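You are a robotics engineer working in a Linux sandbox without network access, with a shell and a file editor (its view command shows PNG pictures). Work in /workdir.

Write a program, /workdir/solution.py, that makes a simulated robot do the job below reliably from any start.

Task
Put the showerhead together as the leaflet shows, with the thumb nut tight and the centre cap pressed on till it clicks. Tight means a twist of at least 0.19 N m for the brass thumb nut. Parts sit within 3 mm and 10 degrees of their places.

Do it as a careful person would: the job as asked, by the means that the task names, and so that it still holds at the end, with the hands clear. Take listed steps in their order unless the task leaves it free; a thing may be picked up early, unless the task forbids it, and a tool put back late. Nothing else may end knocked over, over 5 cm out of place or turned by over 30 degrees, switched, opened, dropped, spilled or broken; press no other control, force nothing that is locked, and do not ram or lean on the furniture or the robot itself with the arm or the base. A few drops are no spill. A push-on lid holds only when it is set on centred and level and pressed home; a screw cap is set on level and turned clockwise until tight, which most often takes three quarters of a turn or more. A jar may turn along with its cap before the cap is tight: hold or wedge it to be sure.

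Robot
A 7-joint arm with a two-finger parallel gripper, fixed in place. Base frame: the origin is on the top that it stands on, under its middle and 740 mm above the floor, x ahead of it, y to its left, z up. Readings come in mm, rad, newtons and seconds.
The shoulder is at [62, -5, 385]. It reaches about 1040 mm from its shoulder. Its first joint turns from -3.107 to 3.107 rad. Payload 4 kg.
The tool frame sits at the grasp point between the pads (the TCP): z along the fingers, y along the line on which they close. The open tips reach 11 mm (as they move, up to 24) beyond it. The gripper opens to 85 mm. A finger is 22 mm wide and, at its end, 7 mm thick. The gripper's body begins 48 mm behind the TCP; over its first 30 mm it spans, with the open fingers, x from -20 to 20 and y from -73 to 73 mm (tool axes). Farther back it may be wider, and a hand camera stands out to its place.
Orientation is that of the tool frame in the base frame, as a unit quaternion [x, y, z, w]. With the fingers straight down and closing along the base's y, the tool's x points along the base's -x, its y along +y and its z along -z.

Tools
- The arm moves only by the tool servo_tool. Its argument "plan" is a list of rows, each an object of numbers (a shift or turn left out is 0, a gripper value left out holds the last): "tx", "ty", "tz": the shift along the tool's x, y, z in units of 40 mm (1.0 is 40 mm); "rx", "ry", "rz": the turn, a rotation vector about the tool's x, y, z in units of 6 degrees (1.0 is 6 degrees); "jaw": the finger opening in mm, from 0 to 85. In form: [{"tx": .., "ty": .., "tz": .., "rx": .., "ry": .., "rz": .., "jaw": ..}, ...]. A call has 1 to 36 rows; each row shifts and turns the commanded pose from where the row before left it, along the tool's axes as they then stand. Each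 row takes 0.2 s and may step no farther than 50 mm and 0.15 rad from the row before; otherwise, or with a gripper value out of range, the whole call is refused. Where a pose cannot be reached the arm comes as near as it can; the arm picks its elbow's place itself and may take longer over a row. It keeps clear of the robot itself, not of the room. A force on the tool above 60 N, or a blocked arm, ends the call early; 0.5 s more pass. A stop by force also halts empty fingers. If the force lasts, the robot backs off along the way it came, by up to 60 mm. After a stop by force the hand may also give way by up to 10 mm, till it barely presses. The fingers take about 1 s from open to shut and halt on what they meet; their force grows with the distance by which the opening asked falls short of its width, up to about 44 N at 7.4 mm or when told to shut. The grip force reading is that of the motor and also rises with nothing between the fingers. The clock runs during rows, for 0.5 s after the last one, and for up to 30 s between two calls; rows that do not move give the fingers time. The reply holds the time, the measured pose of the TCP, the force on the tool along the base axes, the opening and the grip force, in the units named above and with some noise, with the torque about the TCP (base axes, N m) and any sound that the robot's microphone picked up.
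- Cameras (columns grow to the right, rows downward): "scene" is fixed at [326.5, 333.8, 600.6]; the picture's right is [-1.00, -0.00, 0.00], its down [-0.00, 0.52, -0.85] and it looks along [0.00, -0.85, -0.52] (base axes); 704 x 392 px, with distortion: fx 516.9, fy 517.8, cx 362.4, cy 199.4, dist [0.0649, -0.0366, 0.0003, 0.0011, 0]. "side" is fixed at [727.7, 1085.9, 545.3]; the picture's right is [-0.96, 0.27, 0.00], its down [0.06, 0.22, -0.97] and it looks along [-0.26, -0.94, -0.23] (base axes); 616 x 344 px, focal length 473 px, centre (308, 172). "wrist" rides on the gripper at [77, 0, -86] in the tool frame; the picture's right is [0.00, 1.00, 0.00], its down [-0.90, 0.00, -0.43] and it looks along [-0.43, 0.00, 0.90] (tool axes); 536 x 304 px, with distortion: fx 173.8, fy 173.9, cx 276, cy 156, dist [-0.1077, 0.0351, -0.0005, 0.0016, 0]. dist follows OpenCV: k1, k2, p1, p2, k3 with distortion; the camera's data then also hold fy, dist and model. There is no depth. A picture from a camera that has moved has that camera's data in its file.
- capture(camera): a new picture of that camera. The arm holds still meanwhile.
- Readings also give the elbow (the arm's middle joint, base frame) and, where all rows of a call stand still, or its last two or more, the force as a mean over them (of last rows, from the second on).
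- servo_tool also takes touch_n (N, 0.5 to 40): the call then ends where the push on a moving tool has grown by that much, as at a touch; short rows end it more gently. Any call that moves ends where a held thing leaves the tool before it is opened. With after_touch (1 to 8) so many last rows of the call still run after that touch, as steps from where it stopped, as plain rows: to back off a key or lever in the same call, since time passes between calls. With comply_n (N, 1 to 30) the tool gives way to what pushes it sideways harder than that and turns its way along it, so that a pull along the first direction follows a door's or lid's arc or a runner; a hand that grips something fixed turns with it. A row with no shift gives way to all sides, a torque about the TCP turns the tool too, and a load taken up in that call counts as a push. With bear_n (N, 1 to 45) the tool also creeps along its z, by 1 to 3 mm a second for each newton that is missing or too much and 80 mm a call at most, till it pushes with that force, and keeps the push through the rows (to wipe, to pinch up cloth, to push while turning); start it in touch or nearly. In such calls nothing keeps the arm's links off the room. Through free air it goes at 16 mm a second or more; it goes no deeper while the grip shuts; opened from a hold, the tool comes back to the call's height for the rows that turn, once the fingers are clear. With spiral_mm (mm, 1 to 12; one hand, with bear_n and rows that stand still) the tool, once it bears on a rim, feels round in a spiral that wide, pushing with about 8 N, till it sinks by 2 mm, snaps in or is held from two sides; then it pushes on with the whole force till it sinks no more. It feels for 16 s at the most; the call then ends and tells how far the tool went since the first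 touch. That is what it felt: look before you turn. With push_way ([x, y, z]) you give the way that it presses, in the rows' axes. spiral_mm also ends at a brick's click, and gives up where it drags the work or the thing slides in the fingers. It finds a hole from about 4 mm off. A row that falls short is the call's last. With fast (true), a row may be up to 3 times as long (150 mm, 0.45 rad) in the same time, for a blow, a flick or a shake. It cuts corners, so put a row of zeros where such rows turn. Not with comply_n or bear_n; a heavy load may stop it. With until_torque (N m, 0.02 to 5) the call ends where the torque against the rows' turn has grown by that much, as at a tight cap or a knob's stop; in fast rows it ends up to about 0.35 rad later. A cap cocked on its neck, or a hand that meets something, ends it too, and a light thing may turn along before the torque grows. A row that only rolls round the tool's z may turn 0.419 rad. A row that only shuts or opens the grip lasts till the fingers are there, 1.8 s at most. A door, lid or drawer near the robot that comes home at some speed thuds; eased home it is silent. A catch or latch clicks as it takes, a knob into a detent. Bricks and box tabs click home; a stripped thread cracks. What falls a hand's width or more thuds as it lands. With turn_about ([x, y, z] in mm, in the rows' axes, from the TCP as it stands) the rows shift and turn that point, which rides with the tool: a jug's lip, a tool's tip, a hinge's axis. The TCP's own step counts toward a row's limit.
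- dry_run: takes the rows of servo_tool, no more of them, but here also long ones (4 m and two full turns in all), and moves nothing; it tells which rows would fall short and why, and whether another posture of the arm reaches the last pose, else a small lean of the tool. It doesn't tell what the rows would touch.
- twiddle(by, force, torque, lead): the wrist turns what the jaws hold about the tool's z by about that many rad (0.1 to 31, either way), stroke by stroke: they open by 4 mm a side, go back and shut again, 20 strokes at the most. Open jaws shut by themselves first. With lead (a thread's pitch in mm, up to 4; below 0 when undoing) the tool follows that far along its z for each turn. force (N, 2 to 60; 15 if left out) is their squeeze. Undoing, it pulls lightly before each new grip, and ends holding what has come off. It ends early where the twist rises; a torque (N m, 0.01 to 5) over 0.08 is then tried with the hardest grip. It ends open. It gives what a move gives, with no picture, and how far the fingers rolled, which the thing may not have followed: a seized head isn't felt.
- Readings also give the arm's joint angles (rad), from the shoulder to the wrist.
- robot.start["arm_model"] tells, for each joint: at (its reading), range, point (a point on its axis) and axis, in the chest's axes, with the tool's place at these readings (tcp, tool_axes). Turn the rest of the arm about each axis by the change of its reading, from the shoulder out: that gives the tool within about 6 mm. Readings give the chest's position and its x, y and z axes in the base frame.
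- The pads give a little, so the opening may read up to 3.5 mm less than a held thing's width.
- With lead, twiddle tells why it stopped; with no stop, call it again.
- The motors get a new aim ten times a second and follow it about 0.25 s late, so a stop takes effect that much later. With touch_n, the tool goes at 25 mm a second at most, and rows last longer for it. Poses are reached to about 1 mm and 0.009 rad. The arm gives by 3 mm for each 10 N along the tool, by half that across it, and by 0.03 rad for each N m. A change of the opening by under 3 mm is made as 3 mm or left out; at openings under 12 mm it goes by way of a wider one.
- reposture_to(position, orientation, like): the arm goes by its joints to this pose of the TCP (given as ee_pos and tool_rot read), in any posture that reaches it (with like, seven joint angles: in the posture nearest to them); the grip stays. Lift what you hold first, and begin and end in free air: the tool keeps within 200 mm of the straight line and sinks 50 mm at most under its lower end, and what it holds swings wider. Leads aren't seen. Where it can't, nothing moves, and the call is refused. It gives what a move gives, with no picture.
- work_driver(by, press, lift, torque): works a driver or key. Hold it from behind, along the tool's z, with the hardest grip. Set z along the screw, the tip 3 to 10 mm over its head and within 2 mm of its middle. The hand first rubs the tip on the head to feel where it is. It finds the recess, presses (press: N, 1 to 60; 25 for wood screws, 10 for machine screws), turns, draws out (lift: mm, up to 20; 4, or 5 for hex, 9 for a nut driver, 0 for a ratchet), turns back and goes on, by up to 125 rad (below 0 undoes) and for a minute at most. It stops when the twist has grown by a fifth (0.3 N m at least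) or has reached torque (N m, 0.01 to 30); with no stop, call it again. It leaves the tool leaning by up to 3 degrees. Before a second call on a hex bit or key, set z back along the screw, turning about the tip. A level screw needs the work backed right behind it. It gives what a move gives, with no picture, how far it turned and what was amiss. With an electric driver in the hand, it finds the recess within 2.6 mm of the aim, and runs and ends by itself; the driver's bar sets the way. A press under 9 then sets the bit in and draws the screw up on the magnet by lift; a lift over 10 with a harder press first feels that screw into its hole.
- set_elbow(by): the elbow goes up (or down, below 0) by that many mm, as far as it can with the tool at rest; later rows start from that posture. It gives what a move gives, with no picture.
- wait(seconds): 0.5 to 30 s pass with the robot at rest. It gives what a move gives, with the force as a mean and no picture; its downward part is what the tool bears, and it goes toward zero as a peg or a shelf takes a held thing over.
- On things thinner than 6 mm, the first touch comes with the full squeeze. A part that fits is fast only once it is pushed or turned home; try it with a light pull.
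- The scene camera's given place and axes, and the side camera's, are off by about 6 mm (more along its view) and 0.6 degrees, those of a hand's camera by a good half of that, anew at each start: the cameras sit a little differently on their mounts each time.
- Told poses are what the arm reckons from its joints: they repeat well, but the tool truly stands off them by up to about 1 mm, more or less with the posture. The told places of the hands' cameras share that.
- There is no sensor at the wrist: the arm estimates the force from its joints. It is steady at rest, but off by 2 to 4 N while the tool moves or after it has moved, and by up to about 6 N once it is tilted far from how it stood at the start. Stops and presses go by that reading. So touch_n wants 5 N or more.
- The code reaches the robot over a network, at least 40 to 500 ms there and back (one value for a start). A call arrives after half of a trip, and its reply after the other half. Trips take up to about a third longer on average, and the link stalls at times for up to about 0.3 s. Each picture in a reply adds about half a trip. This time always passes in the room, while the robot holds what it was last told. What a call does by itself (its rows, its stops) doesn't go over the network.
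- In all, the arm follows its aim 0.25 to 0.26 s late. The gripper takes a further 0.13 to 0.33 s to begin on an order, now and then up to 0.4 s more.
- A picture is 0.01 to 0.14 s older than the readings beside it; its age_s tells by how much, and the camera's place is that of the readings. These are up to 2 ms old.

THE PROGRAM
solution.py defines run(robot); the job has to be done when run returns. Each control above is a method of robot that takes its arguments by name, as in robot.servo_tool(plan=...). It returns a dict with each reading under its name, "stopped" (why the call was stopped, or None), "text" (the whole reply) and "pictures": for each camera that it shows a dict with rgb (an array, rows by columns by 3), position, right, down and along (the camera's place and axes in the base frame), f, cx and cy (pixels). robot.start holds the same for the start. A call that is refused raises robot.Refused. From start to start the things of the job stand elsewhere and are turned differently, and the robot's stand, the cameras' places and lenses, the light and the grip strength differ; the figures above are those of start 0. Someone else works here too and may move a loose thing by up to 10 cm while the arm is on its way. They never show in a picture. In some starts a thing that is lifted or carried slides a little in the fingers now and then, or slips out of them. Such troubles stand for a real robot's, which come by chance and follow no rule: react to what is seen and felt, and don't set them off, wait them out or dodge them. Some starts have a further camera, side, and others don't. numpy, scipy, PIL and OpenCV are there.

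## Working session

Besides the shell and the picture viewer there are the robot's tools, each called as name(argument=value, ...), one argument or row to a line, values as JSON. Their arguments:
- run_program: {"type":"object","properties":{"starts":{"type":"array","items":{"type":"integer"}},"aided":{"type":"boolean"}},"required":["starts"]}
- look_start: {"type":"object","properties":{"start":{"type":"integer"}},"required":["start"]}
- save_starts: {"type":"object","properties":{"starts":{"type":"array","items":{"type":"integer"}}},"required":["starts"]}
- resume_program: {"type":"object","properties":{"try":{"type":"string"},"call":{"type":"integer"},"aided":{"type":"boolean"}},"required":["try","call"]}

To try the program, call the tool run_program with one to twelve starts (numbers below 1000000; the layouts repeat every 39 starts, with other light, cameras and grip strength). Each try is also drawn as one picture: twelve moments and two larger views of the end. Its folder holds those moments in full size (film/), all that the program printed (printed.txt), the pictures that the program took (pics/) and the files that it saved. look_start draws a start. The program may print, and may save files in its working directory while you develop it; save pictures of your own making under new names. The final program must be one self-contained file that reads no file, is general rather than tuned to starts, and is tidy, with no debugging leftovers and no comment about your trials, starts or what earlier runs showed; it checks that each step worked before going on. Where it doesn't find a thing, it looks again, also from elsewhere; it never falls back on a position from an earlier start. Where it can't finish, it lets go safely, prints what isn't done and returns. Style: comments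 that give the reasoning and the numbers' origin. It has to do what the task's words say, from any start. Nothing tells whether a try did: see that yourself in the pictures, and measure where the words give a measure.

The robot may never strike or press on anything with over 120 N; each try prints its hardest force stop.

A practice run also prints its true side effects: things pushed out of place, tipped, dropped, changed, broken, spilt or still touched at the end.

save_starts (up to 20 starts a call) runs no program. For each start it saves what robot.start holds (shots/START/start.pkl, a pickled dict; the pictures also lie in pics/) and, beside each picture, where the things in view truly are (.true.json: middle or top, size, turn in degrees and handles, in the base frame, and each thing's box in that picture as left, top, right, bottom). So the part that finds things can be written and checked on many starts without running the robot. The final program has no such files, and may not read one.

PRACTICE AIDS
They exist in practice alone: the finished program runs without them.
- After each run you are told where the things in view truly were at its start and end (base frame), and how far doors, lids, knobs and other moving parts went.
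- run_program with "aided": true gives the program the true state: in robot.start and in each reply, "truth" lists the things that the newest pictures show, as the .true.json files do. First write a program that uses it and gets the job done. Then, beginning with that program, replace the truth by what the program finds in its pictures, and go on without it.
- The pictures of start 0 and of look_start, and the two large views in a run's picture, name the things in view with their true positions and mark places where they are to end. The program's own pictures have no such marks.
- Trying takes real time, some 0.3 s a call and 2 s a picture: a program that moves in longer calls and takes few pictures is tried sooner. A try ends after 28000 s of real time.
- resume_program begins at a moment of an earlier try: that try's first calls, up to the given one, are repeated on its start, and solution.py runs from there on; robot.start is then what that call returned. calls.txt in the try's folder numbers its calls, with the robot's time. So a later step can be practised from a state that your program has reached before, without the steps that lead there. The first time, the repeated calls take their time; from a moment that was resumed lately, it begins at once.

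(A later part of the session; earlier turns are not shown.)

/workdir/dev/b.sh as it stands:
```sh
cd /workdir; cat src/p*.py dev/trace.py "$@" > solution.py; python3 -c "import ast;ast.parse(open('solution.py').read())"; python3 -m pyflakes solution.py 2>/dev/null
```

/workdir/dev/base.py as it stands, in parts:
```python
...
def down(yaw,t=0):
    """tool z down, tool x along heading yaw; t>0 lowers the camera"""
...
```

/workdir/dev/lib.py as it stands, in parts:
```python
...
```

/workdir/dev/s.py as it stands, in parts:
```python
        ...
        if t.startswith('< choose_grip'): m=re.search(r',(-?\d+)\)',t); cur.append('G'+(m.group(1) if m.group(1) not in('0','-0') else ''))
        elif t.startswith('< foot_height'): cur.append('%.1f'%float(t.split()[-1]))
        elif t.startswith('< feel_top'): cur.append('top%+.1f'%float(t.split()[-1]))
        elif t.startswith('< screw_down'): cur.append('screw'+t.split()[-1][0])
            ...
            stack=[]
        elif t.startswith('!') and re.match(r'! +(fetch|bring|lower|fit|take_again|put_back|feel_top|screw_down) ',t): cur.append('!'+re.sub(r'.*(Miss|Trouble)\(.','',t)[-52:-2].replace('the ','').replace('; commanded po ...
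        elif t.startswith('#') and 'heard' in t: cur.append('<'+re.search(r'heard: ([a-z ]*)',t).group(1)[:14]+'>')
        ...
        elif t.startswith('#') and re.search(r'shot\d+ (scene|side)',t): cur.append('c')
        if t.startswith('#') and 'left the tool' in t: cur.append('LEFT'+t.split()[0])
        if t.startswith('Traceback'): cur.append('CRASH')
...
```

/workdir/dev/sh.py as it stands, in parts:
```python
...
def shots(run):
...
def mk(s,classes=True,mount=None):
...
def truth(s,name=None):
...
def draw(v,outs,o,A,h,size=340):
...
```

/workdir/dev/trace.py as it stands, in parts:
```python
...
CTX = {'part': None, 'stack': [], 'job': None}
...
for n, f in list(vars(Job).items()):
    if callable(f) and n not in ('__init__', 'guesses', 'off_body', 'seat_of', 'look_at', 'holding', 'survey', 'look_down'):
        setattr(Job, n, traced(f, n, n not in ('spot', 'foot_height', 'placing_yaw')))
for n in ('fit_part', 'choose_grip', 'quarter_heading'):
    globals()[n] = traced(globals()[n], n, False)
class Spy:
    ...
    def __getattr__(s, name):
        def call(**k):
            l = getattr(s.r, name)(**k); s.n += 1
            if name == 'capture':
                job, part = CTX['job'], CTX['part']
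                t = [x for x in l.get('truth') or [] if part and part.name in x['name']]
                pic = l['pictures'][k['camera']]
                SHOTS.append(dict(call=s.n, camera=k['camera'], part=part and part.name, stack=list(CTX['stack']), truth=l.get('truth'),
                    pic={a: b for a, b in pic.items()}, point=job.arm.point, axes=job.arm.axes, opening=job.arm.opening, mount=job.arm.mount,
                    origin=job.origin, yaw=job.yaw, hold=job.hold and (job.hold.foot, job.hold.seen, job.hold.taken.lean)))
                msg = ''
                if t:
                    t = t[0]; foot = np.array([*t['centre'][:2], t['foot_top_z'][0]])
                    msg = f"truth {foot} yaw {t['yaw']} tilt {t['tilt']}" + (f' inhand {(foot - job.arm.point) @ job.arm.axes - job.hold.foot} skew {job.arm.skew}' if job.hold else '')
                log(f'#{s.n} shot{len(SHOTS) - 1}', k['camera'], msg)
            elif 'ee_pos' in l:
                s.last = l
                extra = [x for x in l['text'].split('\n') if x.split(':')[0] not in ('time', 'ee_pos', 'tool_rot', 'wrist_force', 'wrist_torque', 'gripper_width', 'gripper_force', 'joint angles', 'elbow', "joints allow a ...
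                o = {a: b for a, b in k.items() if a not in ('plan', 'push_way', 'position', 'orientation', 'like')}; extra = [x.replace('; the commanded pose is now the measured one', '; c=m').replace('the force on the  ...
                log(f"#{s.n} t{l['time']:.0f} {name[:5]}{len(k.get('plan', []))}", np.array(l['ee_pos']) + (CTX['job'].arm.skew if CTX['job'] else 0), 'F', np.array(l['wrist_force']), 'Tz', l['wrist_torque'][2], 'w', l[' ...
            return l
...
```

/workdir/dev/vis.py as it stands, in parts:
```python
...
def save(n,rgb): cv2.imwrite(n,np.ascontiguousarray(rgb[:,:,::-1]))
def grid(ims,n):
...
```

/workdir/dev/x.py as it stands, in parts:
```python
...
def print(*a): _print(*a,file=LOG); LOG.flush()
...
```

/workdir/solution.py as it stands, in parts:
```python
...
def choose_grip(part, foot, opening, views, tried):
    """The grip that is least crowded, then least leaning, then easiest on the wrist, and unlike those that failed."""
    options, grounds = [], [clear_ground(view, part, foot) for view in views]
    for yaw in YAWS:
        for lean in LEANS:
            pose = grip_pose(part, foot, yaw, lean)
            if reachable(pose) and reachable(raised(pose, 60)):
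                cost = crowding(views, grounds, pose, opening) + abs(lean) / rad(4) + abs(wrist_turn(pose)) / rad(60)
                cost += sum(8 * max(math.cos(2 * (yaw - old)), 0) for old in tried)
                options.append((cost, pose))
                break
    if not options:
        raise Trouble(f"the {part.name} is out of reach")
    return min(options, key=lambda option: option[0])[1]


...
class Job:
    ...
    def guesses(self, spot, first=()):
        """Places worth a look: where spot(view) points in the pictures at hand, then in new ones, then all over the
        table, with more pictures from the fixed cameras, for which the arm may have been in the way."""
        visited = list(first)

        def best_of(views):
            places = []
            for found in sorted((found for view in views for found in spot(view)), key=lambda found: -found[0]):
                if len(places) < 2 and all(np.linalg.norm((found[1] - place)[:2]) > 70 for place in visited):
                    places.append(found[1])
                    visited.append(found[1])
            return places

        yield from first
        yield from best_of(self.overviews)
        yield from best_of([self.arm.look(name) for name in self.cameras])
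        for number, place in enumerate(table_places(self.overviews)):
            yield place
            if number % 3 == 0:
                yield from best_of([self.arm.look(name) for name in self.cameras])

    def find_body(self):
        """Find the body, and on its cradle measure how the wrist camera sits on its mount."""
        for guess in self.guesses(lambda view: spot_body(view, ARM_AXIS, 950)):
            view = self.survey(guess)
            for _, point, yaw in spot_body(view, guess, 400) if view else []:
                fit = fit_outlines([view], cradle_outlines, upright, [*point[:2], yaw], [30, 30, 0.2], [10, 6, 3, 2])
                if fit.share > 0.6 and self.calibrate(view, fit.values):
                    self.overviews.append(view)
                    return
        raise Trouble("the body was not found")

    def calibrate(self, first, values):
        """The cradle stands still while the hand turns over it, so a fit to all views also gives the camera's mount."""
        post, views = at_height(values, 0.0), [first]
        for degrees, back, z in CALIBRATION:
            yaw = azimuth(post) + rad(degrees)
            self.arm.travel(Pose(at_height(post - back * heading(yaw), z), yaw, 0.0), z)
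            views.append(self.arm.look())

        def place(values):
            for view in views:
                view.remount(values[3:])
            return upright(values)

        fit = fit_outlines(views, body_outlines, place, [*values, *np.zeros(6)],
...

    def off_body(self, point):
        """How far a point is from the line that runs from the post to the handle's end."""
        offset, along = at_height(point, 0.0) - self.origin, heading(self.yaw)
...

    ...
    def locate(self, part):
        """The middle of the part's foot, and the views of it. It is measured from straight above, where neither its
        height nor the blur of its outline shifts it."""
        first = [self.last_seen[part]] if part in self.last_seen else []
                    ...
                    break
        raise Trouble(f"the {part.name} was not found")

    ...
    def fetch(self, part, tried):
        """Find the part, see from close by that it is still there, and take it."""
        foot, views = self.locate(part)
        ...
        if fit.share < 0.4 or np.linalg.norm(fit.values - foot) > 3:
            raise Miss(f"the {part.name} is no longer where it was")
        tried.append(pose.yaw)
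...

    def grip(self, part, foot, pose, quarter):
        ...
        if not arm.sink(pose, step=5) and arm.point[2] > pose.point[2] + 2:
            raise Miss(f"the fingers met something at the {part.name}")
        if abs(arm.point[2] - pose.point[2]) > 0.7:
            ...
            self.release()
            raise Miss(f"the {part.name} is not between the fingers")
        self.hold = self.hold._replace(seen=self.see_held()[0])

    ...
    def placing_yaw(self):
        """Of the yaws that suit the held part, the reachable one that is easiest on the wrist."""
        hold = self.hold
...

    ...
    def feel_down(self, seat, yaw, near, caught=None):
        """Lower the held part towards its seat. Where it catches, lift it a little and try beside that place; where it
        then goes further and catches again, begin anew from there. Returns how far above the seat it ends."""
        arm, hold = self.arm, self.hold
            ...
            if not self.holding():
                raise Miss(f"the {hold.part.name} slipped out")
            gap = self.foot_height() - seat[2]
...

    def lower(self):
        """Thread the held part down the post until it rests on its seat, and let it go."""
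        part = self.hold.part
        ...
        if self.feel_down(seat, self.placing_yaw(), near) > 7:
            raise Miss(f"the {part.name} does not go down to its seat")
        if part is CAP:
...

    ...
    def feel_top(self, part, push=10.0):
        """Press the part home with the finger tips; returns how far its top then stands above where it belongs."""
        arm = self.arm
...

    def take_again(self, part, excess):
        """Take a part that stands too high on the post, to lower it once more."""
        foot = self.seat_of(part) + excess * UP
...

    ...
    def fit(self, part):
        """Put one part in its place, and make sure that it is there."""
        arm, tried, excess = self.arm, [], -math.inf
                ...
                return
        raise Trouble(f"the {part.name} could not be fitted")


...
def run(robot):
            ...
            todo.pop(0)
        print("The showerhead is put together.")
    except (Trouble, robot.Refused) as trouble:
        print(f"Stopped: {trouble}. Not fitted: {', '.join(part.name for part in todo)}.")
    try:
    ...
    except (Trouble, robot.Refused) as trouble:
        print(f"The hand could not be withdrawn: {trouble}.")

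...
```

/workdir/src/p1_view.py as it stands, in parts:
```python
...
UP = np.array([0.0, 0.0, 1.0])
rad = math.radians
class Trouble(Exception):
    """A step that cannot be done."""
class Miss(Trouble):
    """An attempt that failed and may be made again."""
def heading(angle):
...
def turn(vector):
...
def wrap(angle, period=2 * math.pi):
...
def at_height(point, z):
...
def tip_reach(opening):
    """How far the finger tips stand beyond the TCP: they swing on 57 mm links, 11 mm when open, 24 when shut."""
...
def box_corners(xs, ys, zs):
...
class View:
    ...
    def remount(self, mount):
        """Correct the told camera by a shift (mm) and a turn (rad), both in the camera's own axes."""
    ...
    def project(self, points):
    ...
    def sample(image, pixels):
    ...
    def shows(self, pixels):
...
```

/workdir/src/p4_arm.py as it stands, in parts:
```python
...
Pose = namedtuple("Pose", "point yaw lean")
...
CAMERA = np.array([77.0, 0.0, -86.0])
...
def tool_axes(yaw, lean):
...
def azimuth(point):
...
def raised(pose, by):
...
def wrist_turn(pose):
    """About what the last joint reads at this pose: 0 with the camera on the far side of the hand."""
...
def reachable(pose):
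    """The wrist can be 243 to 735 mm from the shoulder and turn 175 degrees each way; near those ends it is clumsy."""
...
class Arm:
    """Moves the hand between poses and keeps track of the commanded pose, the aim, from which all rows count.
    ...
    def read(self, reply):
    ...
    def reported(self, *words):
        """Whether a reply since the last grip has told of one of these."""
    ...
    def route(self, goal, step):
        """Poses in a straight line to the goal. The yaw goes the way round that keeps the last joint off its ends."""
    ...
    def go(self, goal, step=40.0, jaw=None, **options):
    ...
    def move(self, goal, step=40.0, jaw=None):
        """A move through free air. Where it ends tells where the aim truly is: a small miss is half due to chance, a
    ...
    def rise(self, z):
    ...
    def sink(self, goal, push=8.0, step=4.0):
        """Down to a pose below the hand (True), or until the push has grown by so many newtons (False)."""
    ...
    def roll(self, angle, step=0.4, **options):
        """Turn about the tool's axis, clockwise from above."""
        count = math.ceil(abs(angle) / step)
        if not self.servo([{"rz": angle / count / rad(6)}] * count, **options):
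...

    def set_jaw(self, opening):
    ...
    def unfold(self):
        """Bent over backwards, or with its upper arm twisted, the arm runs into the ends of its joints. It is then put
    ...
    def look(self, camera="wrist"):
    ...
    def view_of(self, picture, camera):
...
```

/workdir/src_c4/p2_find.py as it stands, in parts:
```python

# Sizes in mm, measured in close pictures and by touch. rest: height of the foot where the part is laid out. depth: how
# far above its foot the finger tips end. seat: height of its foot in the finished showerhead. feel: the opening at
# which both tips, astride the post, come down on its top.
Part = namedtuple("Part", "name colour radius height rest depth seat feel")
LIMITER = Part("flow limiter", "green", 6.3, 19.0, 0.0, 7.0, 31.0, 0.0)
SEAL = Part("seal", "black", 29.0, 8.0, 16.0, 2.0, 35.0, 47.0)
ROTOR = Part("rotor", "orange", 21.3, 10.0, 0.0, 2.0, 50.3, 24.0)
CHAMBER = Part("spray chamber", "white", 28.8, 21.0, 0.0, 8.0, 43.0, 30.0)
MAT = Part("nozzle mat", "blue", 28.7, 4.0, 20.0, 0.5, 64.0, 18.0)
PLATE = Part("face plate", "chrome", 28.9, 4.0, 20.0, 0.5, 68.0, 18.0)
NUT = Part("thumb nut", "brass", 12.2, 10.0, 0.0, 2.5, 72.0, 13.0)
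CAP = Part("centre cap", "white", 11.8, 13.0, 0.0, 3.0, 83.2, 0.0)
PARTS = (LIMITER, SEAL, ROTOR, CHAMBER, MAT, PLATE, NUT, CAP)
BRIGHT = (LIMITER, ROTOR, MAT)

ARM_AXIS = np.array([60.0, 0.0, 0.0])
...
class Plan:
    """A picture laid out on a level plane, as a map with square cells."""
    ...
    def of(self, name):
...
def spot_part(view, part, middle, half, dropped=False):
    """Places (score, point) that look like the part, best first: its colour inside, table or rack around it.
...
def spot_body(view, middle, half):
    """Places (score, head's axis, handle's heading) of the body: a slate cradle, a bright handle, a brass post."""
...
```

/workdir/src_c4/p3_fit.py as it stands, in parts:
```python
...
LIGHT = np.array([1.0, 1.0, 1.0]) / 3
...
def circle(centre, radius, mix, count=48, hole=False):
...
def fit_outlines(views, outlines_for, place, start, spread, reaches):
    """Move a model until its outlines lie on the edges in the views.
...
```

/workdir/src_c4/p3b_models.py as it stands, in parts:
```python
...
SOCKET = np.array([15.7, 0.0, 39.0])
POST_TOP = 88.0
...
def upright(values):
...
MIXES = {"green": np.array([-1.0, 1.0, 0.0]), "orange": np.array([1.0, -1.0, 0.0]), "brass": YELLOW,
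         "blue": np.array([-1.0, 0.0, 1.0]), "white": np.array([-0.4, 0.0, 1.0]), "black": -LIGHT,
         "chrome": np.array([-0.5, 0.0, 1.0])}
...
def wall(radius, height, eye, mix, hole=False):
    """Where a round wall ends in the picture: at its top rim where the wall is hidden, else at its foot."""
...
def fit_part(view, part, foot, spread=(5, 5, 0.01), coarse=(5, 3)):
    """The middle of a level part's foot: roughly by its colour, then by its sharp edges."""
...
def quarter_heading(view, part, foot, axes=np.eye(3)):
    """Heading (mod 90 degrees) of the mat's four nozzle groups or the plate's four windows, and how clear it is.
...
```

```bash
cd /workdir && python3 - <<'E'
def sub(path, old, new, count=1):
    s=open(path).read(); assert s.count(old)>=1, (path, old); open(path,'w').write(s.replace(old,new,count))
s=open('src/p2_find.py').read()
a=s.index('# Sizes in mm'); b=s.index('PARTS = ')
s=s[:a]+'''# Sizes in mm, measured in close pictures and by touch.
#   rest: height of the part's foot where it is laid out;  depth: how far above that foot the finger tips end
#   seat: height of its foot in the finished showerhead;  feel: opening at which the tips come down on its top
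#   near: so far above its seat it counts as down (the tips may land first);  slack: from so far it may be let go
Part = namedtuple("Part", "name colour radius height rest depth seat feel near slack")
LIMITER = Part("flow limiter", "green", 6.3, 19.0, 0.0, 7.0, 31.0, 0.0, 4.5, 5.5)
SEAL = Part("seal", "black", 29.0, 8.0, 16.0, 2.0, 35.0, 47.0, 4.5, 6.0)
ROTOR = Part("rotor", "orange", 21.3, 10.0, 0.0, 1.5, 50.3, 24.0, 1.8, 12.0)
CHAMBER = Part("spray chamber", "white", 28.8, 21.0, 0.0, 4.0, 43.0, 30.0, 1.8, 12.0)
MAT = Part("nozzle mat", "blue", 28.7, 4.0, 20.0, -1.5, 64.0, 18.0, 3.5, 12.0)
PLATE = Part("face plate", "chrome", 28.9, 4.0, 20.0, -1.0, 68.0, 18.0, 2.5, 12.0)
NUT = Part("thumb nut", "brass", 12.2, 10.0, 0.0, 1.5, 72.0, 13.0, 1.8, 6.0)
CAP = Part("centre cap", "white", 11.8, 13.0, 0.0, 1.5, 83.2, 0.0, 2.5, 2.5)
'''+s[b:]
open('src/p2_find.py','w').write(s)
E
cat > src/p5_plan.py <<'E'


# TCP heights. At HIGH the hand clears everything on the table (the leaflet is 265 mm tall), at LOW the showerhead.
HIGH, LOW = 310.0, 150.0
LEANS = np.radians([0, 4, -4, 8, -8, 12, -12, 16, -16, 20, -20, 24, -24, 28, 32, 36, 40])
YAWS = np.radians(np.arange(0, 360, 5))
# A quarter turn apart: at these leans the camera, and the box opposite to it, stay some 15 mm above the table.
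TIPPING = (rad(-38), rad(52))
# The seal gives way to any grip from outside, but holds on to fingers that are spread inside it.
SEAL_GRIP, SEAL_FREE = 38.0, 24.0

# A part in the hand: its foot in the tool's frame, the hand's lean that keeps it level, the opening read, and how the
# part's square hole stands to the hand's yaw.
Hold = namedtuple("Hold", "part foot lean width quarter")


def hand_points(pose, opening):
    """Points on the outside of finger tips, links, camera, the box opposite to it and the wrist."""
    half, tip = opening / 2, tip_reach(opening)
    points = np.vstack([box_corners((-13, 0, 13), (-half - 10, -half - 4, half + 4, half + 10), (tip - 3, tip - 14)),
                        box_corners((-16, 0, 16), (-half - 20, half + 20), (tip - 24,)),
                        box_corners((-22, 0, 22), (-half - 34, half + 34), (tip - 45,)),
                        box_corners((60, 80, 100), (-22, 0, 22), (-66,)),
                        box_corners((-60,), (-25, 0, 25), (-60,)),
                        box_corners((-40, 40), (-40, 40), (-130, -220, -310))])
    return pose.point + points @ tool_axes(pose.yaw, pose.lean).T


class Room:
    """A map of the table, from all pictures so far.

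    Where none has shown ground over a hand's breadth, something tall may stand: the leaflet, or a wall behind the
    table. Where the newest shows bare table, a part can be set down."""
    CELL, HALF = 5.0, 1150.0

    def __init__(self):
        self.bare = self.ground = self.depths = self.points = None

    def add(self, view):
        plan = Plan(view, np.zeros(2), self.HALF, 0.0, self.CELL)
        if self.points is None:
            self.points, self.bare, self.ground = plan.points, np.zeros_like(plan.seen), np.zeros_like(plan.seen)
        # A slanting view is left out: there a camera's small turn on its mount shifts the map by centimetres.
        seen = (plan.seen > 0.99) & (view.position[2] > 0.45 * np.linalg.norm(plan.points - view.position, axis=-1))
        self.bare[seen] = plan.of("table")[seen]
        ground = cv2.morphologyEx((plan.of("ground") > 0.8) * np.float32(seen), cv2.MORPH_OPEN, np.ones((7, 7)))
        self.ground = np.maximum(self.ground, ground)
        # The robot's own foot is no obstacle, since the arm keeps clear of it by itself.
        unknown = np.uint8((self.ground == 0) & (np.linalg.norm(self.points - ARM_AXIS, axis=-1) > 230))
        tall = cv2.morphologyEx(unknown, cv2.MORPH_OPEN, cv2.getStructuringElement(cv2.MORPH_ELLIPSE, (21, 21)))
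        self.depths = self.inside(tall) - self.inside(1 - tall)

    def inside(self, region):
        return self.CELL * cv2.distanceTransform(np.uint8(region), cv2.DIST_L2, 5)

    def depth(self, points):
        """How far points lie within the outline of something tall; below zero, how far from it."""
        cells = np.clip(np.round((points[..., :2] + self.HALF) / self.CELL).astype(int), 0, len(self.depths) - 1)
        return self.depths[cells[..., 1], cells[..., 0]]

    def intrusion(self, pose, opening=85.0):
        """How far the hand reaches into that outline, with a margin of 15 mm."""
        points = hand_points(pose, opening)
        return float(np.max(self.depth(points[points[:, 2] < 285]) + 15, initial=0.0))

    def spare_place(self, near):
        """Bare table with room for a leaning hand, which can lean every way at 470 mm from the arm's axis."""
        score = np.minimum(self.inside(self.bare > 0.5), 150) - 0.1 * np.linalg.norm(self.points - near, axis=-1)
        score -= 0.3 * np.abs(np.linalg.norm(self.points - ARM_AXIS, axis=-1) - 470)
        return self.points[np.unravel_index(np.argmax(score), score.shape)].copy()

    def lookouts(self):
        """Places within reach from which to search the table, well clear of any wall."""
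        reach = np.linalg.norm(self.points - ARM_AXIS, axis=-1)
        left, places = self.points[(self.depths < -130) & (reach > 300) & (reach < 720)], []
        while len(left):
            places.append(left[0])
            left = left[np.linalg.norm(left - left[0], axis=1) > 230]
        return places


def viewpoints(target, z, slants):
    """For each yaw, the pose at height z from which the camera looks at the target as steeply as it can, with the line
    of sight between these two angles to the tool's axis. The picture ends at 16 degrees; the fingers begin at -35."""
    for yaw in azimuth(target) + np.radians([0, 30, -30, 60, -60, 90, -90, 120, -120]):
        for lean in LEANS:
            camera = tool_axes(yaw, lean) @ CAMERA
            sight = np.clip(0.0, lean + rad(slants[0]), lean + rad(slants[1]))
            ahead = camera @ heading(yaw) + (z + camera[2] - target[2]) * math.tan(sight)
            pose = Pose(at_height(target - ahead * heading(yaw), z), yaw, lean)
            if reachable(pose):
                yield pose
                break


def tips_at(point, yaw, lean, opening):
    """The pose that puts the point midway between the finger tips."""
    return Pose(point - tip_reach(opening) * tool_axes(yaw, lean)[:, 2], yaw, lean)


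def grip_pose(part, foot, yaw, lean):
    """A leaning finger ends in a slanting edge, 22 mm long. Its low corner has to clear the table, so a part that lies
    there is taken nearer to that corner. The limiter is taken 3.5 mm further from it than the edge's middle, since its
    socket is too near the post for a finger on that side."""
    slope, half = abs(math.tan(lean)), 11 * math.cos(lean)
    if part is LIMITER:
        lowest, span = part.depth, half + 3.5
    else:
        lowest = 0.8 - foot[2]
        span = float(np.clip((part.depth + 1 - lowest) / max(slope, 1e-6), 5.0, half))
    depth = max(part.depth, lowest + span * slope) + (half - span) * slope
    tips = foot + (half - span) * (1 if lean > 0 else -1) * heading(yaw) + depth * UP
    return tips_at(tips, yaw, lean, SEAL_GRIP if part is SEAL else 2 * part.radius)


def grips(part, foot, yaws=YAWS):
    """For each yaw, the grip that leans least."""
    for yaw in yaws:
        for lean in LEANS:
            pose = grip_pose(part, foot, yaw, lean)
            if reachable(pose) and reachable(raised(pose, 60)):
                yield pose
                break


def tipping_grip(part, middle, yaw, leans, after):
    """The grip from which the hand can lean over and set the part down with its middle at the height after.

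    At either lean, the low corner of the finger tips just clears the table."""
    ups = np.array([tool_axes(0.0, lean)[2, ::2] for lean in leans])
    x, z = np.linalg.solve(ups, np.array([middle[2], after]) - 0.8 - 11 * np.abs(ups[:, 0]))
    return tips_at(middle - tool_axes(yaw, leans[0]) @ [x, 0.0, z], yaw, leans[0], 2 * part.radius)


def clear_ground(view, part, foot):
    """The pixels that show table, rack or the part itself."""
    rims = np.vstack([circle(foot + z * UP, part.radius + 2, LIGHT).points for z in (0.0, part.height)])
    outline = cv2.convexHull(np.round(view.project(rims)).astype(np.int32))
    return cv2.fillConvexPoly(view.classes["ground"].copy(), outline, 1.0)


def crowding(views, grounds, pose, opening):
    """How many of the hand's low points may be inside something: one is free if some view shows ground behind it."""
    points = hand_points(pose, opening)
    points = points[points[:, 2] < 125]
    free = np.max([view.sample(ground, view.project(points)) for view, ground in zip(views, grounds)], axis=0)
    return float((1 - free).sum())


def carrying(hold, foot, yaw):
    """The pose that brings the held part's foot to this point."""
    return Pose(foot - tool_axes(yaw, hold.lean) @ hold.foot, yaw, hold.lean)


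def free_opening(part):
    return SEAL_FREE if part is SEAL else 2 * part.radius + 13
E
cat > src/p6_job.py <<'E'


# Poses for measuring the camera's mount: turn from the azimuth (degrees) and distance back from the post (mm).
CALIBRATION = ((0, 60), (-90, 60), (-90, 0), (0, 0), (90, 0), (90, 60))
# Where a part that catches is tried next: mm along and across the hand's yaw, and degrees of twist. The play is about
# 0.7 mm and 5 degrees each way. The fingers centre a part across the hand, so it is mostly off along it.
HOPS = ((0, 0, 0), (1.2, 0, 0), (-1.2, 0, 0), (0, 0, 6), (0, 0, -6), (0, 1, 0), (0, -1, 0), (2.4, 0, 0), (-2.4, 0, 0),
        (1, 0, 6), (-1, 0, 6), (1, 0, -6), (-1, 0, -6), (3.6, 0, 0), (-3.6, 0, 0))
# Height of the nut's foot where its thread begins, and of the TCP where the hand and what it holds clear the post.
THREAD_START, OVER_POST = 79.1, 130.0
# A part is home when its top is felt within this many mm of its place; the task allows 3.
HOME = 2.0


class Job:
    def __init__(self, robot):
        self.arm, self.room = Arm(robot), Room()
        self.cameras = [name for name in robot.start["pictures"] if name != "wrist"]
        self.overviews = [self.arm.view_of(picture, name) for name, picture in robot.start["pictures"].items()]
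        for view in self.overviews:
            self.room.add(view)
        self.origin, self.yaw, self.hold = None, None, None
        self.last_seen = {}

    def travel(self, goal, z, jaw=None, step=40.0):
        """By way of height z, or over everything where something tall may stand between here and there."""
        arm, room = self.arm, self.room
        arm.rise(z)
        above = goal._replace(point=at_height(goal.point, max(z, goal.point[2])))
        intrusions = [room.intrusion(pose) for pose in [arm.aim, *arm.route(above, 20.0)]]
        if max(intrusions) > max(intrusions[0], intrusions[-1]) + 30:
            z = HIGH
        arm.travel(goal, z, jaw, step)

    # ---- Finding things

    def look_at(self, target, z, slants):
        """A picture from the viewpoint that keeps best clear of tall things, if one does. The leaflet leans back, so
        that the hand may reach a little way into its outline."""
        poses = [(self.room.intrusion(pose), pose) for pose in viewpoints(target, z, slants)]
        poses = [(depth / 3 + abs(wrist_turn(pose)) / rad(30) + abs(pose.lean) / rad(4), pose)
                 for depth, pose in poses if depth < 45]
        if not poses:
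            return None
        self.travel(min(poses, key=lambda option: option[0])[1], z, jaw=85)
        view = self.arm.look()
        self.room.add(view)
        return view

    def survey(self, target):
        self.arm.unfold()
        return self.look_at(target, HIGH, (-15, -15))

    def look_down(self, target):
        return self.look_at(target, LOW, (-20, 3)) if self.room.depth(target) < -5 else None

    def guesses(self, spot, first=()):
        """Places worth a look: where spot(view) points in the pictures at hand, then in new ones, then all over the
        table, with more pictures from the fixed cameras, for which the arm may have been in the way."""
        visited = list(first)

        def best_of(views):
            places = []
            for _, point, *_ in sorted((found for view in views for found in spot(view)), key=lambda found: -found[0]):
                new = all(np.linalg.norm((point - place)[:2]) > 70 for place in visited)
                if new and len(places) < 2 and self.room.depth(point) < 60:
                    places.append(point)
                    visited.append(point)
            return places

        yield from first
        yield from best_of(self.overviews)
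        yield from best_of([self.arm.look(name) for name in self.cameras])
        for number, place in enumerate(self.room.lookouts()):
            yield place
            if number % 3 == 0:
                yield from best_of([self.arm.look(name) for name in self.cameras])

    def find_body(self):
        """Find the body, and on its cradle measure how the wrist camera sits on its mount."""
        for guess in self.guesses(lambda view: spot_body(view, ARM_AXIS, 950)):
            view = self.survey(guess)
            for _, point, yaw in spot_body(view, guess, 400) if view else []:
                fit = fit_outlines([view], cradle_outlines, upright, [*point[:2], yaw], [30, 30, 0.2], [10, 6, 3, 2])
                if fit.share > 0.6 and self.room.depth(point) < -50 and self.calibrate(view, fit.values):
                    self.overviews.append(view)
                    return
        raise Trouble("the body was not found")

    def calibrate(self, first, values):
        """The cradle stands still while the hand turns over it, so a fit to all views also gives the camera's mount."""
        post, views = at_height(values, 0.0), [first]
        for degrees, back in CALIBRATION:
            yaw = azimuth(post) + rad(degrees)
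            pose = Pose(at_height(post - back * heading(yaw), OVER_POST), yaw, 0.0)
            if self.room.intrusion(pose) < 45:
                self.travel(pose, OVER_POST)
                views.append(self.arm.look())

        def place(values):
            for view in views:
                view.remount(values[3:])
            return upright(values)

        fit = fit_outlines(views, body_outlines, place, [*values, *np.zeros(6)],
                           [10, 10, 0.1, 3, 3, 4, 0.006, 0.006, 0.006], [7, 5, 3, 2, 2])
        if fit.share < 0.7 or len(views) < 4:
            return False
        self.origin, self.yaw, self.arm.mount = at_height(fit.values, 0.0), fit.values[2], fit.values[3:]
        return True

    def off_body(self, point):
        """How far a point is from the line that runs from the post to the handle's end."""
        offset, along = at_height(point, 0.0) - self.origin, heading(self.yaw)
        return float(np.linalg.norm(offset - np.clip(offset @ along, 0, 235) * along))

    def spot(self, view, part, middle, half):
        return [found for found in spot_part(view, part, middle, half) if self.off_body(found[1]) > 20]

    def locate(self, part):
        """The middle of the part's foot, and the views of it. It is measured from straight above, where neither its
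        height nor the blur of its outline shifts it."""
        first = [self.last_seen[part]] if part in self.last_seen else []
        for guess in self.guesses(lambda view: self.spot(view, part, ARM_AXIS, 950), first):
            high = self.survey(guess)
            for _, point in self.spot(high, part, guess, 290)[:2] if high else []:
                for _ in range(3):
                    low = self.look_down(point)
                    found = self.spot(low, part, point, 150) if low else []
                    if not found:
                        break
                    if np.linalg.norm((found[0][1] - point)[:2]) > 25:
                        point = found[0][1]
                        continue
                    fit = max((fit_part(low, part, at_height(found[0][1], z), (10, 10, 0.01)) for z in {0.0, part.rest}),
                              key=lambda fit: fit.share - fit.error)
                    if fit.share > 0.6:
                        self.last_seen[part] = fit.values
                        self.overviews[len(self.cameras) + 2:] = [high]
                        return fit.values, [high, low]
                    break
        raise Trouble(f"the {part.name} was not found")

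    # ---- Taking a part

    def choose_grip(self, part, foot, poses, views, tried):
        """The grip that is least crowded, then least leaning, then easiest on the wrist, and unlike those tried."""
        grounds, opening = [clear_ground(view, part, foot) for view in views], free_opening(part)
        options = [(crowding(views, grounds, pose, opening) + self.room.intrusion(pose, opening) / 5
                    + abs(pose.lean) / rad(4) + abs(wrist_turn(pose)) / rad(60)
                    + sum(8 * max(math.cos(2 * (pose.yaw - old)), 0) for old in tried), pose) for pose in poses]
        if not options:
            raise Trouble(f"the {part.name} is out of reach")
        return min(options, key=lambda option: option[0])[1]

    def fetch(self, part, tried):
        """Find the part, see from close by that it is still there, and take it."""
        foot, views = self.locate(part)
        pose = self.choose_grip(part, foot, grips(part, foot), views, tried)
        self.travel(raised(pose, 45), LOW, jaw=free_opening(part))
        view = self.arm.look()
        fit = fit_part(view, part, foot)
        if fit.share < 0.4 or np.linalg.norm(fit.values - foot) > 4:
            raise Miss(f"the {part.name} is no longer where it was")
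        tried.append(pose.yaw)
        self.grip(part, foot, pose, quarter_heading(view, part, foot)[0] if part in (MAT, PLATE) else 0.0)

    def grip(self, part, foot, pose, quarter=0.0):
        arm = self.arm
        arm.move(raised(pose, part.height + 8), step=15)
        if not arm.sink(pose, step=5) and arm.point[2] > pose.point[2] + 2:
            raise Miss(f"the fingers met something at the {part.name}")
        if abs(arm.point[2] - pose.point[2]) > 0.7:
            arm.go(raised(arm.aim, 0.7 * (pose.point[2] - arm.point[2])))
        arm.reports = ""
        arm.set_jaw(SEAL_GRIP if part is SEAL else 0.0)
        self.hold = Hold(part, (foot - arm.point) @ arm.axes * [1, 0, 1], pose.lean, arm.opening, quarter - pose.yaw)
        if part is not SEAL and abs(arm.opening - 2 * part.radius) > 3.5:
            self.release()
            raise Miss(f"the {part.name} is not between the fingers")

    def holding(self):
        """Fingers that are spread inside the seal fold at any touch, so that their opening tells nothing."""
        arm, hold = self.arm, self.hold
        if hold is None or arm.reported("left the tool"):
            return False
        return hold.part is SEAL or abs(arm.opening - hold.width) < 3

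    def release(self):
        arm, part = self.arm, self.hold.part
        self.hold = None
        if part is SEAL:
            # Closing fingers reach further, so the hand first makes room for that.
            arm.go(raised(arm.aim, 1.5))
            arm.set_jaw(SEAL_FREE + 2)
        else:
            arm.set_jaw(min(arm.opening + 10, 85))
        arm.go(raised(arm.aim, 15), step=6)
        arm.rise(OVER_POST)

    def put_down(self):
        """Set a part that is still in the hand down on bare table, with the hand across the line to the arm's axis:
        from there it can lean either way."""
        arm, hold = self.arm, self.hold
        if self.holding():
            place = self.room.spare_place(arm.point)
            poses = [carrying(hold, place, azimuth(place) + rad(degrees)) for degrees in range(-120, 121, 15)]
            pose = min(poses, key=lambda pose: self.room.intrusion(pose) + 99 * (not reachable(pose))
                       + abs(abs(wrist_turn(pose)) - rad(70)))
            self.travel(raised(pose, 30), OVER_POST + 10, step=25)
            arm.sink(raised(pose, -25), push=6.0)
            self.last_seen[hold.part] = place
            self.release()
        elif hold:
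            self.last_seen[hold.part], self.hold = at_height(arm.point, 0.0), None
        arm.rise(LOW)

    # ---- Fitting it

    def seat_of(self, part):
        return at_height(self.origin + (SOCKET[0] * heading(self.yaw) if part is LIMITER else 0.0), part.seat)

    def placing_yaw(self):
        """Of the yaws that suit the held part, the reachable one that is easiest on the wrist."""
        hold = self.hold
        if hold.part is LIMITER:
            # The wide side of the grip goes towards the handle, as far as the wrist can turn.
            outward = azimuth(self.origin)
            return outward + np.clip(wrap(self.yaw + math.pi * (hold.lean > 0) - outward), -rad(168), rad(168))
        if hold.part is SEAL:
            # The fingers stand inside the ring, to either side of the limiter.
            yaws = self.yaw + np.radians([0, 180])
        elif hold.part in (MAT, PLATE):
            yaws = self.yaw - hold.quarter + np.radians([0, 90, 180, 270])
        else:
            yaws = YAWS
        poses = [carrying(hold, self.seat_of(hold.part), yaw) for yaw in yaws]
        return min(poses, key=lambda pose: abs(wrist_turn(pose)) + 10 * (not reachable(pose))
                   + self.room.intrusion(pose) / 30).yaw

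    def bring(self):
        """Lift the held part gently, and carry it to just above the post."""
        pose = carrying(self.hold, at_height(self.seat_of(self.hold.part), POST_TOP + 10), self.placing_yaw())
        self.arm.move(raised(self.arm.aim, 15), step=8)
        self.travel(pose, pose.point[2], step=30)

    def feel_down(self, seat, yaw, caught=None):
        """Lower the held part towards its seat. Where it catches, lift it a little and try beside that place; where it
        then goes further and catches again, begin anew from there. Returns how far above the seat it ends."""
        arm, hold = self.arm, self.hold
        for along, across, twist in HOPS[caught is not None:]:
            if twist and hold.part not in (MAT, PLATE):
                continue
            place = seat + turn(UP * yaw) @ [along, across, 0]
            pose = carrying(hold, place, yaw + rad(twist))
            if caught is not None:
                arm.go(raised(arm.aim, 2.0))
                arm.go(pose._replace(point=at_height(pose.point, arm.aim.point[2])))
            if self.holding():
                # The rubber mat is a push fit on the post's square and takes about 10 N.
                arm.sink(raised(pose, -6), push=16.0 if hold.part is MAT else 8.0)
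            if not self.holding():
                raise Miss(f"the {hold.part.name} slipped out")
            gap = (arm.point + arm.axes @ hold.foot - seat)[2]
            if gap < hold.part.near:
                return gap
            if caught is not None and gap < caught - 2:
                return self.feel_down(place, pose.yaw, gap)
            caught = gap if caught is None else caught
        return gap

    def lower(self):
        """Thread the held part down the post until it rests on its seat, and let it go."""
        part = self.hold.part
        seat = at_height(self.seat_of(part), THREAD_START if part is NUT else part.seat)
        if self.feel_down(seat, self.placing_yaw()) > part.slack:
            raise Miss(f"the {part.name} does not go down to its seat")
        if part is CAP:
            self.arm.sink(raised(self.arm.aim, -16), push=22.0, step=2.0)
        self.release()

    def feel_top(self, part, push):
        """Press the part home with the finger tips; returns how far its top then stands above where it belongs."""
        arm = self.arm
        top = self.seat_of(part) + part.height * UP + (6.5 * heading(self.yaw) if part is LIMITER else 0.0)
        pose = min((tips_at(top, yaw, 0.0, part.feel) for yaw in (self.yaw, self.yaw + math.pi)),
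                   key=lambda pose: abs(wrap(pose.yaw - arm.aim.yaw)) + 10 * (not reachable(pose)))
        self.travel(pose._replace(point=at_height(pose.point, OVER_POST)), OVER_POST, jaw=part.feel)
        arm.sink(raised(pose, -12), push)
        height = arm.point[2] - tip_reach(arm.opening)
        arm.rise(OVER_POST + 5)
        return height - top[2]

    def take_again(self, part, excess):
        """Take a part that stands too high on the post, to lower it once more."""
        foot = self.seat_of(part) + excess * UP
        view = self.look_down(foot) if part in (MAT, PLATE) else None
        yaw = self.yaw + (math.pi if part is not LIMITER and math.cos(self.yaw - azimuth(foot)) < 0 else 0.0)
        pose = grip_pose(part._replace(depth=max(part.depth, 1.0)) if part in (MAT, PLATE) else part, foot, yaw, 0.0)
        self.travel(raised(pose, OVER_POST - pose.point[2]), OVER_POST, jaw=free_opening(part))
        self.grip(part, foot, pose, quarter_heading(view, part, foot)[0] if view else 0.0)
        self.arm.go(raised(self.arm.aim, 4), step=4)
        pose = carrying(self.hold, foot, self.placing_yaw())
        self.arm.go(pose._replace(point=at_height(pose.point, self.arm.aim.point[2])))

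    def screw_down(self, undo_first):
        """Run the nut down its thread in strokes, until two of them have ended at a twist well over the 0.19 N m asked.

        The strokes are slow, because the twist that the arm reads wanders in quick ones. The thread takes six turns, or
        eleven strokes; after that, a weak grip that slips is asked for just over the twist that is needed."""
        arm, stroke, stops = self.arm, 3.6, 0
        pose = tips_at(at_height(self.origin, NUT.seat + 4), azimuth(self.origin) + stroke / 2, 0.0, 2 * NUT.radius)
        self.travel(pose._replace(yaw=pose.yaw - stroke * undo_first), OVER_POST, jaw=38)
        for number in range(-undo_first, 20):
            arm.set_jaw(0)
            if abs(arm.opening - 2 * NUT.radius) > 3:
                break
            if number < 0:
                arm.roll(-stroke)
                continue
            # A light push downwards makes the thread catch.
            arm.go(raised(arm.aim, -1.0))
            stops += not arm.roll(stroke, step=0.1, until_torque=0.25 if number < 14 else 0.2)
            if stops == 2:
                break
            arm.set_jaw(38)
            arm.roll(wrap(arm.aim.yaw - pose.yaw + stroke / 2) - stroke / 2)
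            arm.move(pose)
        arm.set_jaw(38)
        arm.rise(OVER_POST)
        return stops == 2

    def fit(self, part):
        """Put one part in its place, and make sure that it is there."""
        arm, tried, excess = self.arm, [], -math.inf
        for _ in range(12):
            try:
                if excess < -HOME:
                    self.fetch(part, tried)
                    self.bring()
                    self.lower()
                elif excess > HOME and part is not NUT:
                    self.take_again(part, excess)
                    self.lower()
            except Miss:
                # A part that left the hand over the head may have fallen into its place.
                over_head = not self.holding() and np.linalg.norm((arm.point - self.origin)[:2]) < 45
                self.put_down()
                if not over_head:
                    excess = -math.inf
                    continue
            tight = part is not NUT or self.screw_down(excess > HOME)
            excess = self.feel_top(part, 25.0 if part is CAP else 10.0)
            if excess > HOME:
                excess = self.feel_top(part, 18.0)
            if abs(excess) < HOME and tight and (part is not CAP or arm.reported("snap", "click")):
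                return
        raise Trouble(f"the {part.name} could not be fitted")


def run(robot):
    job, todo = Job(robot), list(PARTS)
    try:
        job.find_body()
        while todo:
            job.fit(todo[0])
            todo.pop(0)
        print("The showerhead is put together.")
    except (Trouble, robot.Refused) as trouble:
        print(f"Stopped: {trouble}. Not fitted: {', '.join(part.name for part in todo)}.")
    try:
        job.put_down()
    except (Trouble, robot.Refused) as trouble:
        print(f"The hand could not be withdrawn: {trouble}.")
E
python3 - <<'E'
s=open('/workdir/dev/trace.py').read()
s=s.replace("('__init__', 'guesses', 'off_body', 'seat_of', 'look_at', 'holding', 'survey', 'look_down')","('__init__', 'guesses', 'off_body', 'seat_of', 'look_at', 'holding', 'survey', 'look_down', 'travel')")
s=s.replace("('spot', 'foot_height', 'placing_yaw')","('spot', 'choose_grip', 'placing_yaw')").replace("('fit_part', 'choose_grip', 'quarter_heading')","('fit_part', 'quarter_heading')")
s=s.replace("(job.hold.foot, job.hold.seen, job.hold.taken.lean)","(job.hold.foot, job.hold.foot, job.hold.lean)")
s=s.replace("""                s.last = l
""","""                s.last = l; job = CTX['job']
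""")
s=s.replace("""o or '', extra or '')""","""o or '', extra or '', f'foot {(np.array(l["ee_pos"]) + job.arm.skew + job.arm.axes @ job.hold.foot)[2]:.1f}' if job and job.hold and 'touch_n' in k else '')""")
open('/workdir/dev/trace.py','w').write(s)
s=open('/workdir/dev/s.py').read()
s=s.replace("        elif t.startswith('< foot_height'): cur.append('%.1f'%float(t.split()[-1]))\n","")
s=s.replace("        if t.startswith('#') and 'left the tool'","        if t.startswith('#') and ' foot ' in t: cur.append(t.split()[-1])\n        if t.startswith('#') and 'left the tool'")
s=s.replace("put_back","put_down|rescue")
open('/workdir/dev/s.py','w').write(s)
E
sh dev/b.sh; cat dev/t8.py | head -30
```

```text
exec(open('/workdir/dev/sh.py').read())
for run in sys.argv[1:]:
    S=shots(run); print(run,S[-1]['origin'],round(math.degrees(S[-1]['yaw']),2),S[-1]['mount'][:3],np.degrees(S[-1]['mount'][3:]))
    row={}
    for s in S:
        if s['camera']!='wrist' or not s['part']: continue
        p=partof(s); T,t=truth(s)
        if T is None: continue
        kind='held' if s['stack'][-1:]==['see_held'] else 'near' if s['stack'][-1:]==['pick'] else 'low' if s['stack'][-1:]==['locate'] and s['point'][2]<200 else None
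        if not kind: continue
        v=mk(s,False); f=fit_part(v,p,T,[5,5,.01]); g=fit_part(v,p,f.values,[5,5,8],())
        yaw=math.atan2(s['axes'][0,1],-s['axes'][1,1]); e=(f.values-T)@turn(UP*yaw)
        row.setdefault(p.name[-6:].rjust(6),[]).append(f"{kind[0]}{math.degrees(wrap(yaw-azimuth(T))):4.0f}:{e[0]:4.1f},{e[1]:4.1f} z{g.values[2]-T[2]:4.1f} s{f.share:.2f}")
    for k,r in row.items(): print('  ',k,' | '.join(r[:4]))
```

```bash
cd /workdir && python3 - <<'E'
def sub(path, old, new, count=1):
    s=open(path).read(); assert s.count(old)>=1, (path, old); open(path,'w').write(s.replace(old,new,count))
sub('src/p6_job.py','''                arm.go(raised(arm.aim, 2.0))
                arm.go(pose._replace(point=at_height(pose.point, arm.aim.point[2])))
''','''                arm.go(raised(arm.aim, 2.0))
            arm.go(pose._replace(point=at_height(pose.point, arm.aim.point[2])))
''')
sub('src/p6_job.py','''        pose = carrying(self.hold, foot, self.placing_yaw())
        self.arm.go(pose._replace(point=at_height(pose.point, self.arm.aim.point[2])))
''','')
sub('src/p4_arm.py','count = math.ceil(abs(angle) / step)','count = max(1, math.ceil(abs(angle) / step - 1e-6))')
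E
cat > dev/t24.py <<'E'
exec(open('/workdir/dev/sh.py').read())
old=sharp_outlines
def new(part,eye):
    if part is not PLATE: return old(part,eye)
    o=wall(part.radius,part.height,eye,None)
    for w in wall(25.0,part.height,eye,None,hole=True)+wall(15.0,part.height,eye,None): o.append(w)
    return o
def new2(part,eye):
    if part is not PLATE: return old(part,eye)
    return wall(part.radius,part.height,eye,None)+wall(25.0,part.height,eye,None,hole=True)
ims=[]
for run in sorted(glob.glob('/workdir/runs/019*')+glob.glob('/workdir/runs/020*')+glob.glob('/workdir/runs/023*')):
    for k,s in enumerate(shots(run)):
        if s['camera']!='wrist' or s['part']!='face plate' or s['point'][2]>200 or s['stack'][-1] not in('locate','fetch','pick'): continue
        T,t=truth(s)
        if T is None: continue
        v=mk(s,False); out=f"{run[-11:]} {k} z{s['point'][2]:.0f}"
        if not v.shows(v.project(T[None]))[0]: continue
        for mix in ([-.5,0,1],[-1,0,1]):
          MIXES['chrome']=np.array(mix,float)
          for f in (old,new2,new):
            sharp_outlines=f
            F=[fit_part(v,PLATE,T+d,(10,10,.01)) for d in ([3,0,0],[0,-3,0],[-2,2,0])]
            out+=' | %s %.1f s%.2f'%((F[0].values-T)[:2].round(1),np.ptp([x.values for x in F],axis=0).max(),min(x.share for x in F))
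        print(out); ims.append(draw(v,new(PLATE,v.position-F[0].values),F[0].values,np.eye(3),45,300))
vis.save('/workdir/dev/o.png',vis.grid(ims,6))
E
python3 dev/t24.py
```

```text
/019_start4 36 z149 | [-0.1  0.6] 0.0 s0.90 | [-0.1  0.5] 0.0 s0.80 | [-0.1  0.5] 0.0 s0.82 | [-0.1  0.6] 0.0 s0.90 | [-0.1  0.5] 0.0 s0.80 | [-0.1  0.5] 0.0 s0.82
/019_start4 37 z83 | [-0.1  0.3] 0.0 s0.65 | [-0.   0.2] 0.0 s0.49 | [-0.1  0.3] 0.0 s0.52 | [-0.1  0.3] 0.0 s0.67 | [-0.   0.2] 0.0 s0.48 | [-0.1  0.3] 0.0 s0.52
/020_start0 36 z149 | [-0.3  0.3] 0.0 s0.67 | [-0.2  0.3] 0.0 s0.54 | [-0.2  0.3] 0.0 s0.49 | [-0.3  0.3] 0.0 s0.67 | [-0.1  0.3] 0.0 s0.54 | [-0.2  0.3] 0.0 s0.49
/020_start0 37 z84 | [-0.5  0.2] 0.0 s0.68 | [-0.5  0.2] 0.0 s0.48 | [-0.3  0.2] 0.0 s0.48 | [-0.5  0.2] 0.0 s0.68 | [-0.5  0.2] 0.0 s0.48 | [-0.3  0.2] 0.0 s0.47
023_start13 33 z149 | [0.7 0.8] 0.0 s0.93 | [0.7 0.8] 0.0 s0.62 | [0.7 0.8] 0.0 s0.68 | [0.7 0.8] 0.0 s0.93 | [0.7 0.8] 0.0 s0.61 | [0.7 0.8] 0.0 s0.67
023_start13 34 z85 | [1.1 1.1] 0.0 s0.56 | [1.1 1.1] 0.0 s0.41 | [1.1 1.2] 0.0 s0.45 | [1.1 1.1] 0.0 s0.54 | [1.1 1.2] 0.0 s0.41 | [1.1 1.2] 0.0 s0.45
023_start25 36 z150 | [-1.4  0.8] 0.0 s0.88 | [-1.4  0.8] 0.0 s0.75 | [-1.3  0.8] 0.0 s0.77 | [-1.4  0.8] 0.0 s0.88 | [-1.4  0.8] 0.0 s0.75 | [-1.3  0.8] 0.0 s0.77
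023_start25 37 z84 | [-1.4  0.4] 0.0 s0.72 | [-1.3  0.4] 0.0 s0.52 | [-1.4  0.4] 0.0 s0.49 | [-1.4  0.4] 0.0 s0.72 | [-1.3  0.4] 0.0 s0.53 | [-1.4  0.4] 0.0 s0.49
023_start37 43 z151 | [-0.3 -0.1] 0.0 s0.60 | [ 0.1 -0.2] 0.0 s0.47 | [-0.3  0.1] 0.1 s0.44 | [-0.3 -0.1] 0.0 s0.59 | [ 0.1 -0.2] 0.0 s0.46 | [-0.1  0. ] 0.0 s0.47
023_start37 46 z150 | [-0.1  0.2] 0.0 s0.65 | [0.1 0.4] 0.0 s0.50 | [0.1 0.6] 0.0 s0.51 | [-0.2  0.2] 0.0 s0.67 | [0.1 0.5] 0.0 s0.50 | [0.1 0.6] 0.0 s0.52
023_start37 47 z85 | [-0.4 -0.3] 0.0 s0.91 | [-0.3 -0.4] 0.0 s0.59 | [-0.3 -0.4] 0.0 s0.56 | [-0.4 -0.3] 0.0 s0.91 | [-0.3 -0.4] 0.0 s0.59 | [-0.3 -0.4] 0.0 s0.56
/023_start9 41 z150 | [-0.4 -2.5] 0.0 s0.85 | [-0.3 -2.6] 0.0 s0.69 | [-0.3 -2.5] 0.0 s0.70 | [-0.4 -2.5] 0.0 s0.85 | [-0.3 -2.6] 0.0 s0.70 | [-0.3 -2.6] 0.0 s0.71
/023_start9 42 z84 | [-0.2 -2.7] 0.0 s0.84 | [-0.3 -2.8] 0.0 s0.58 | [-0.2 -2.5] 0.0 s0.56 | [-0.2 -2.6] 0.0 s0.83 | [-0.3 -2.8] 0.0 s0.57 | [-0.2 -2.5] 0.0 s0.57
```

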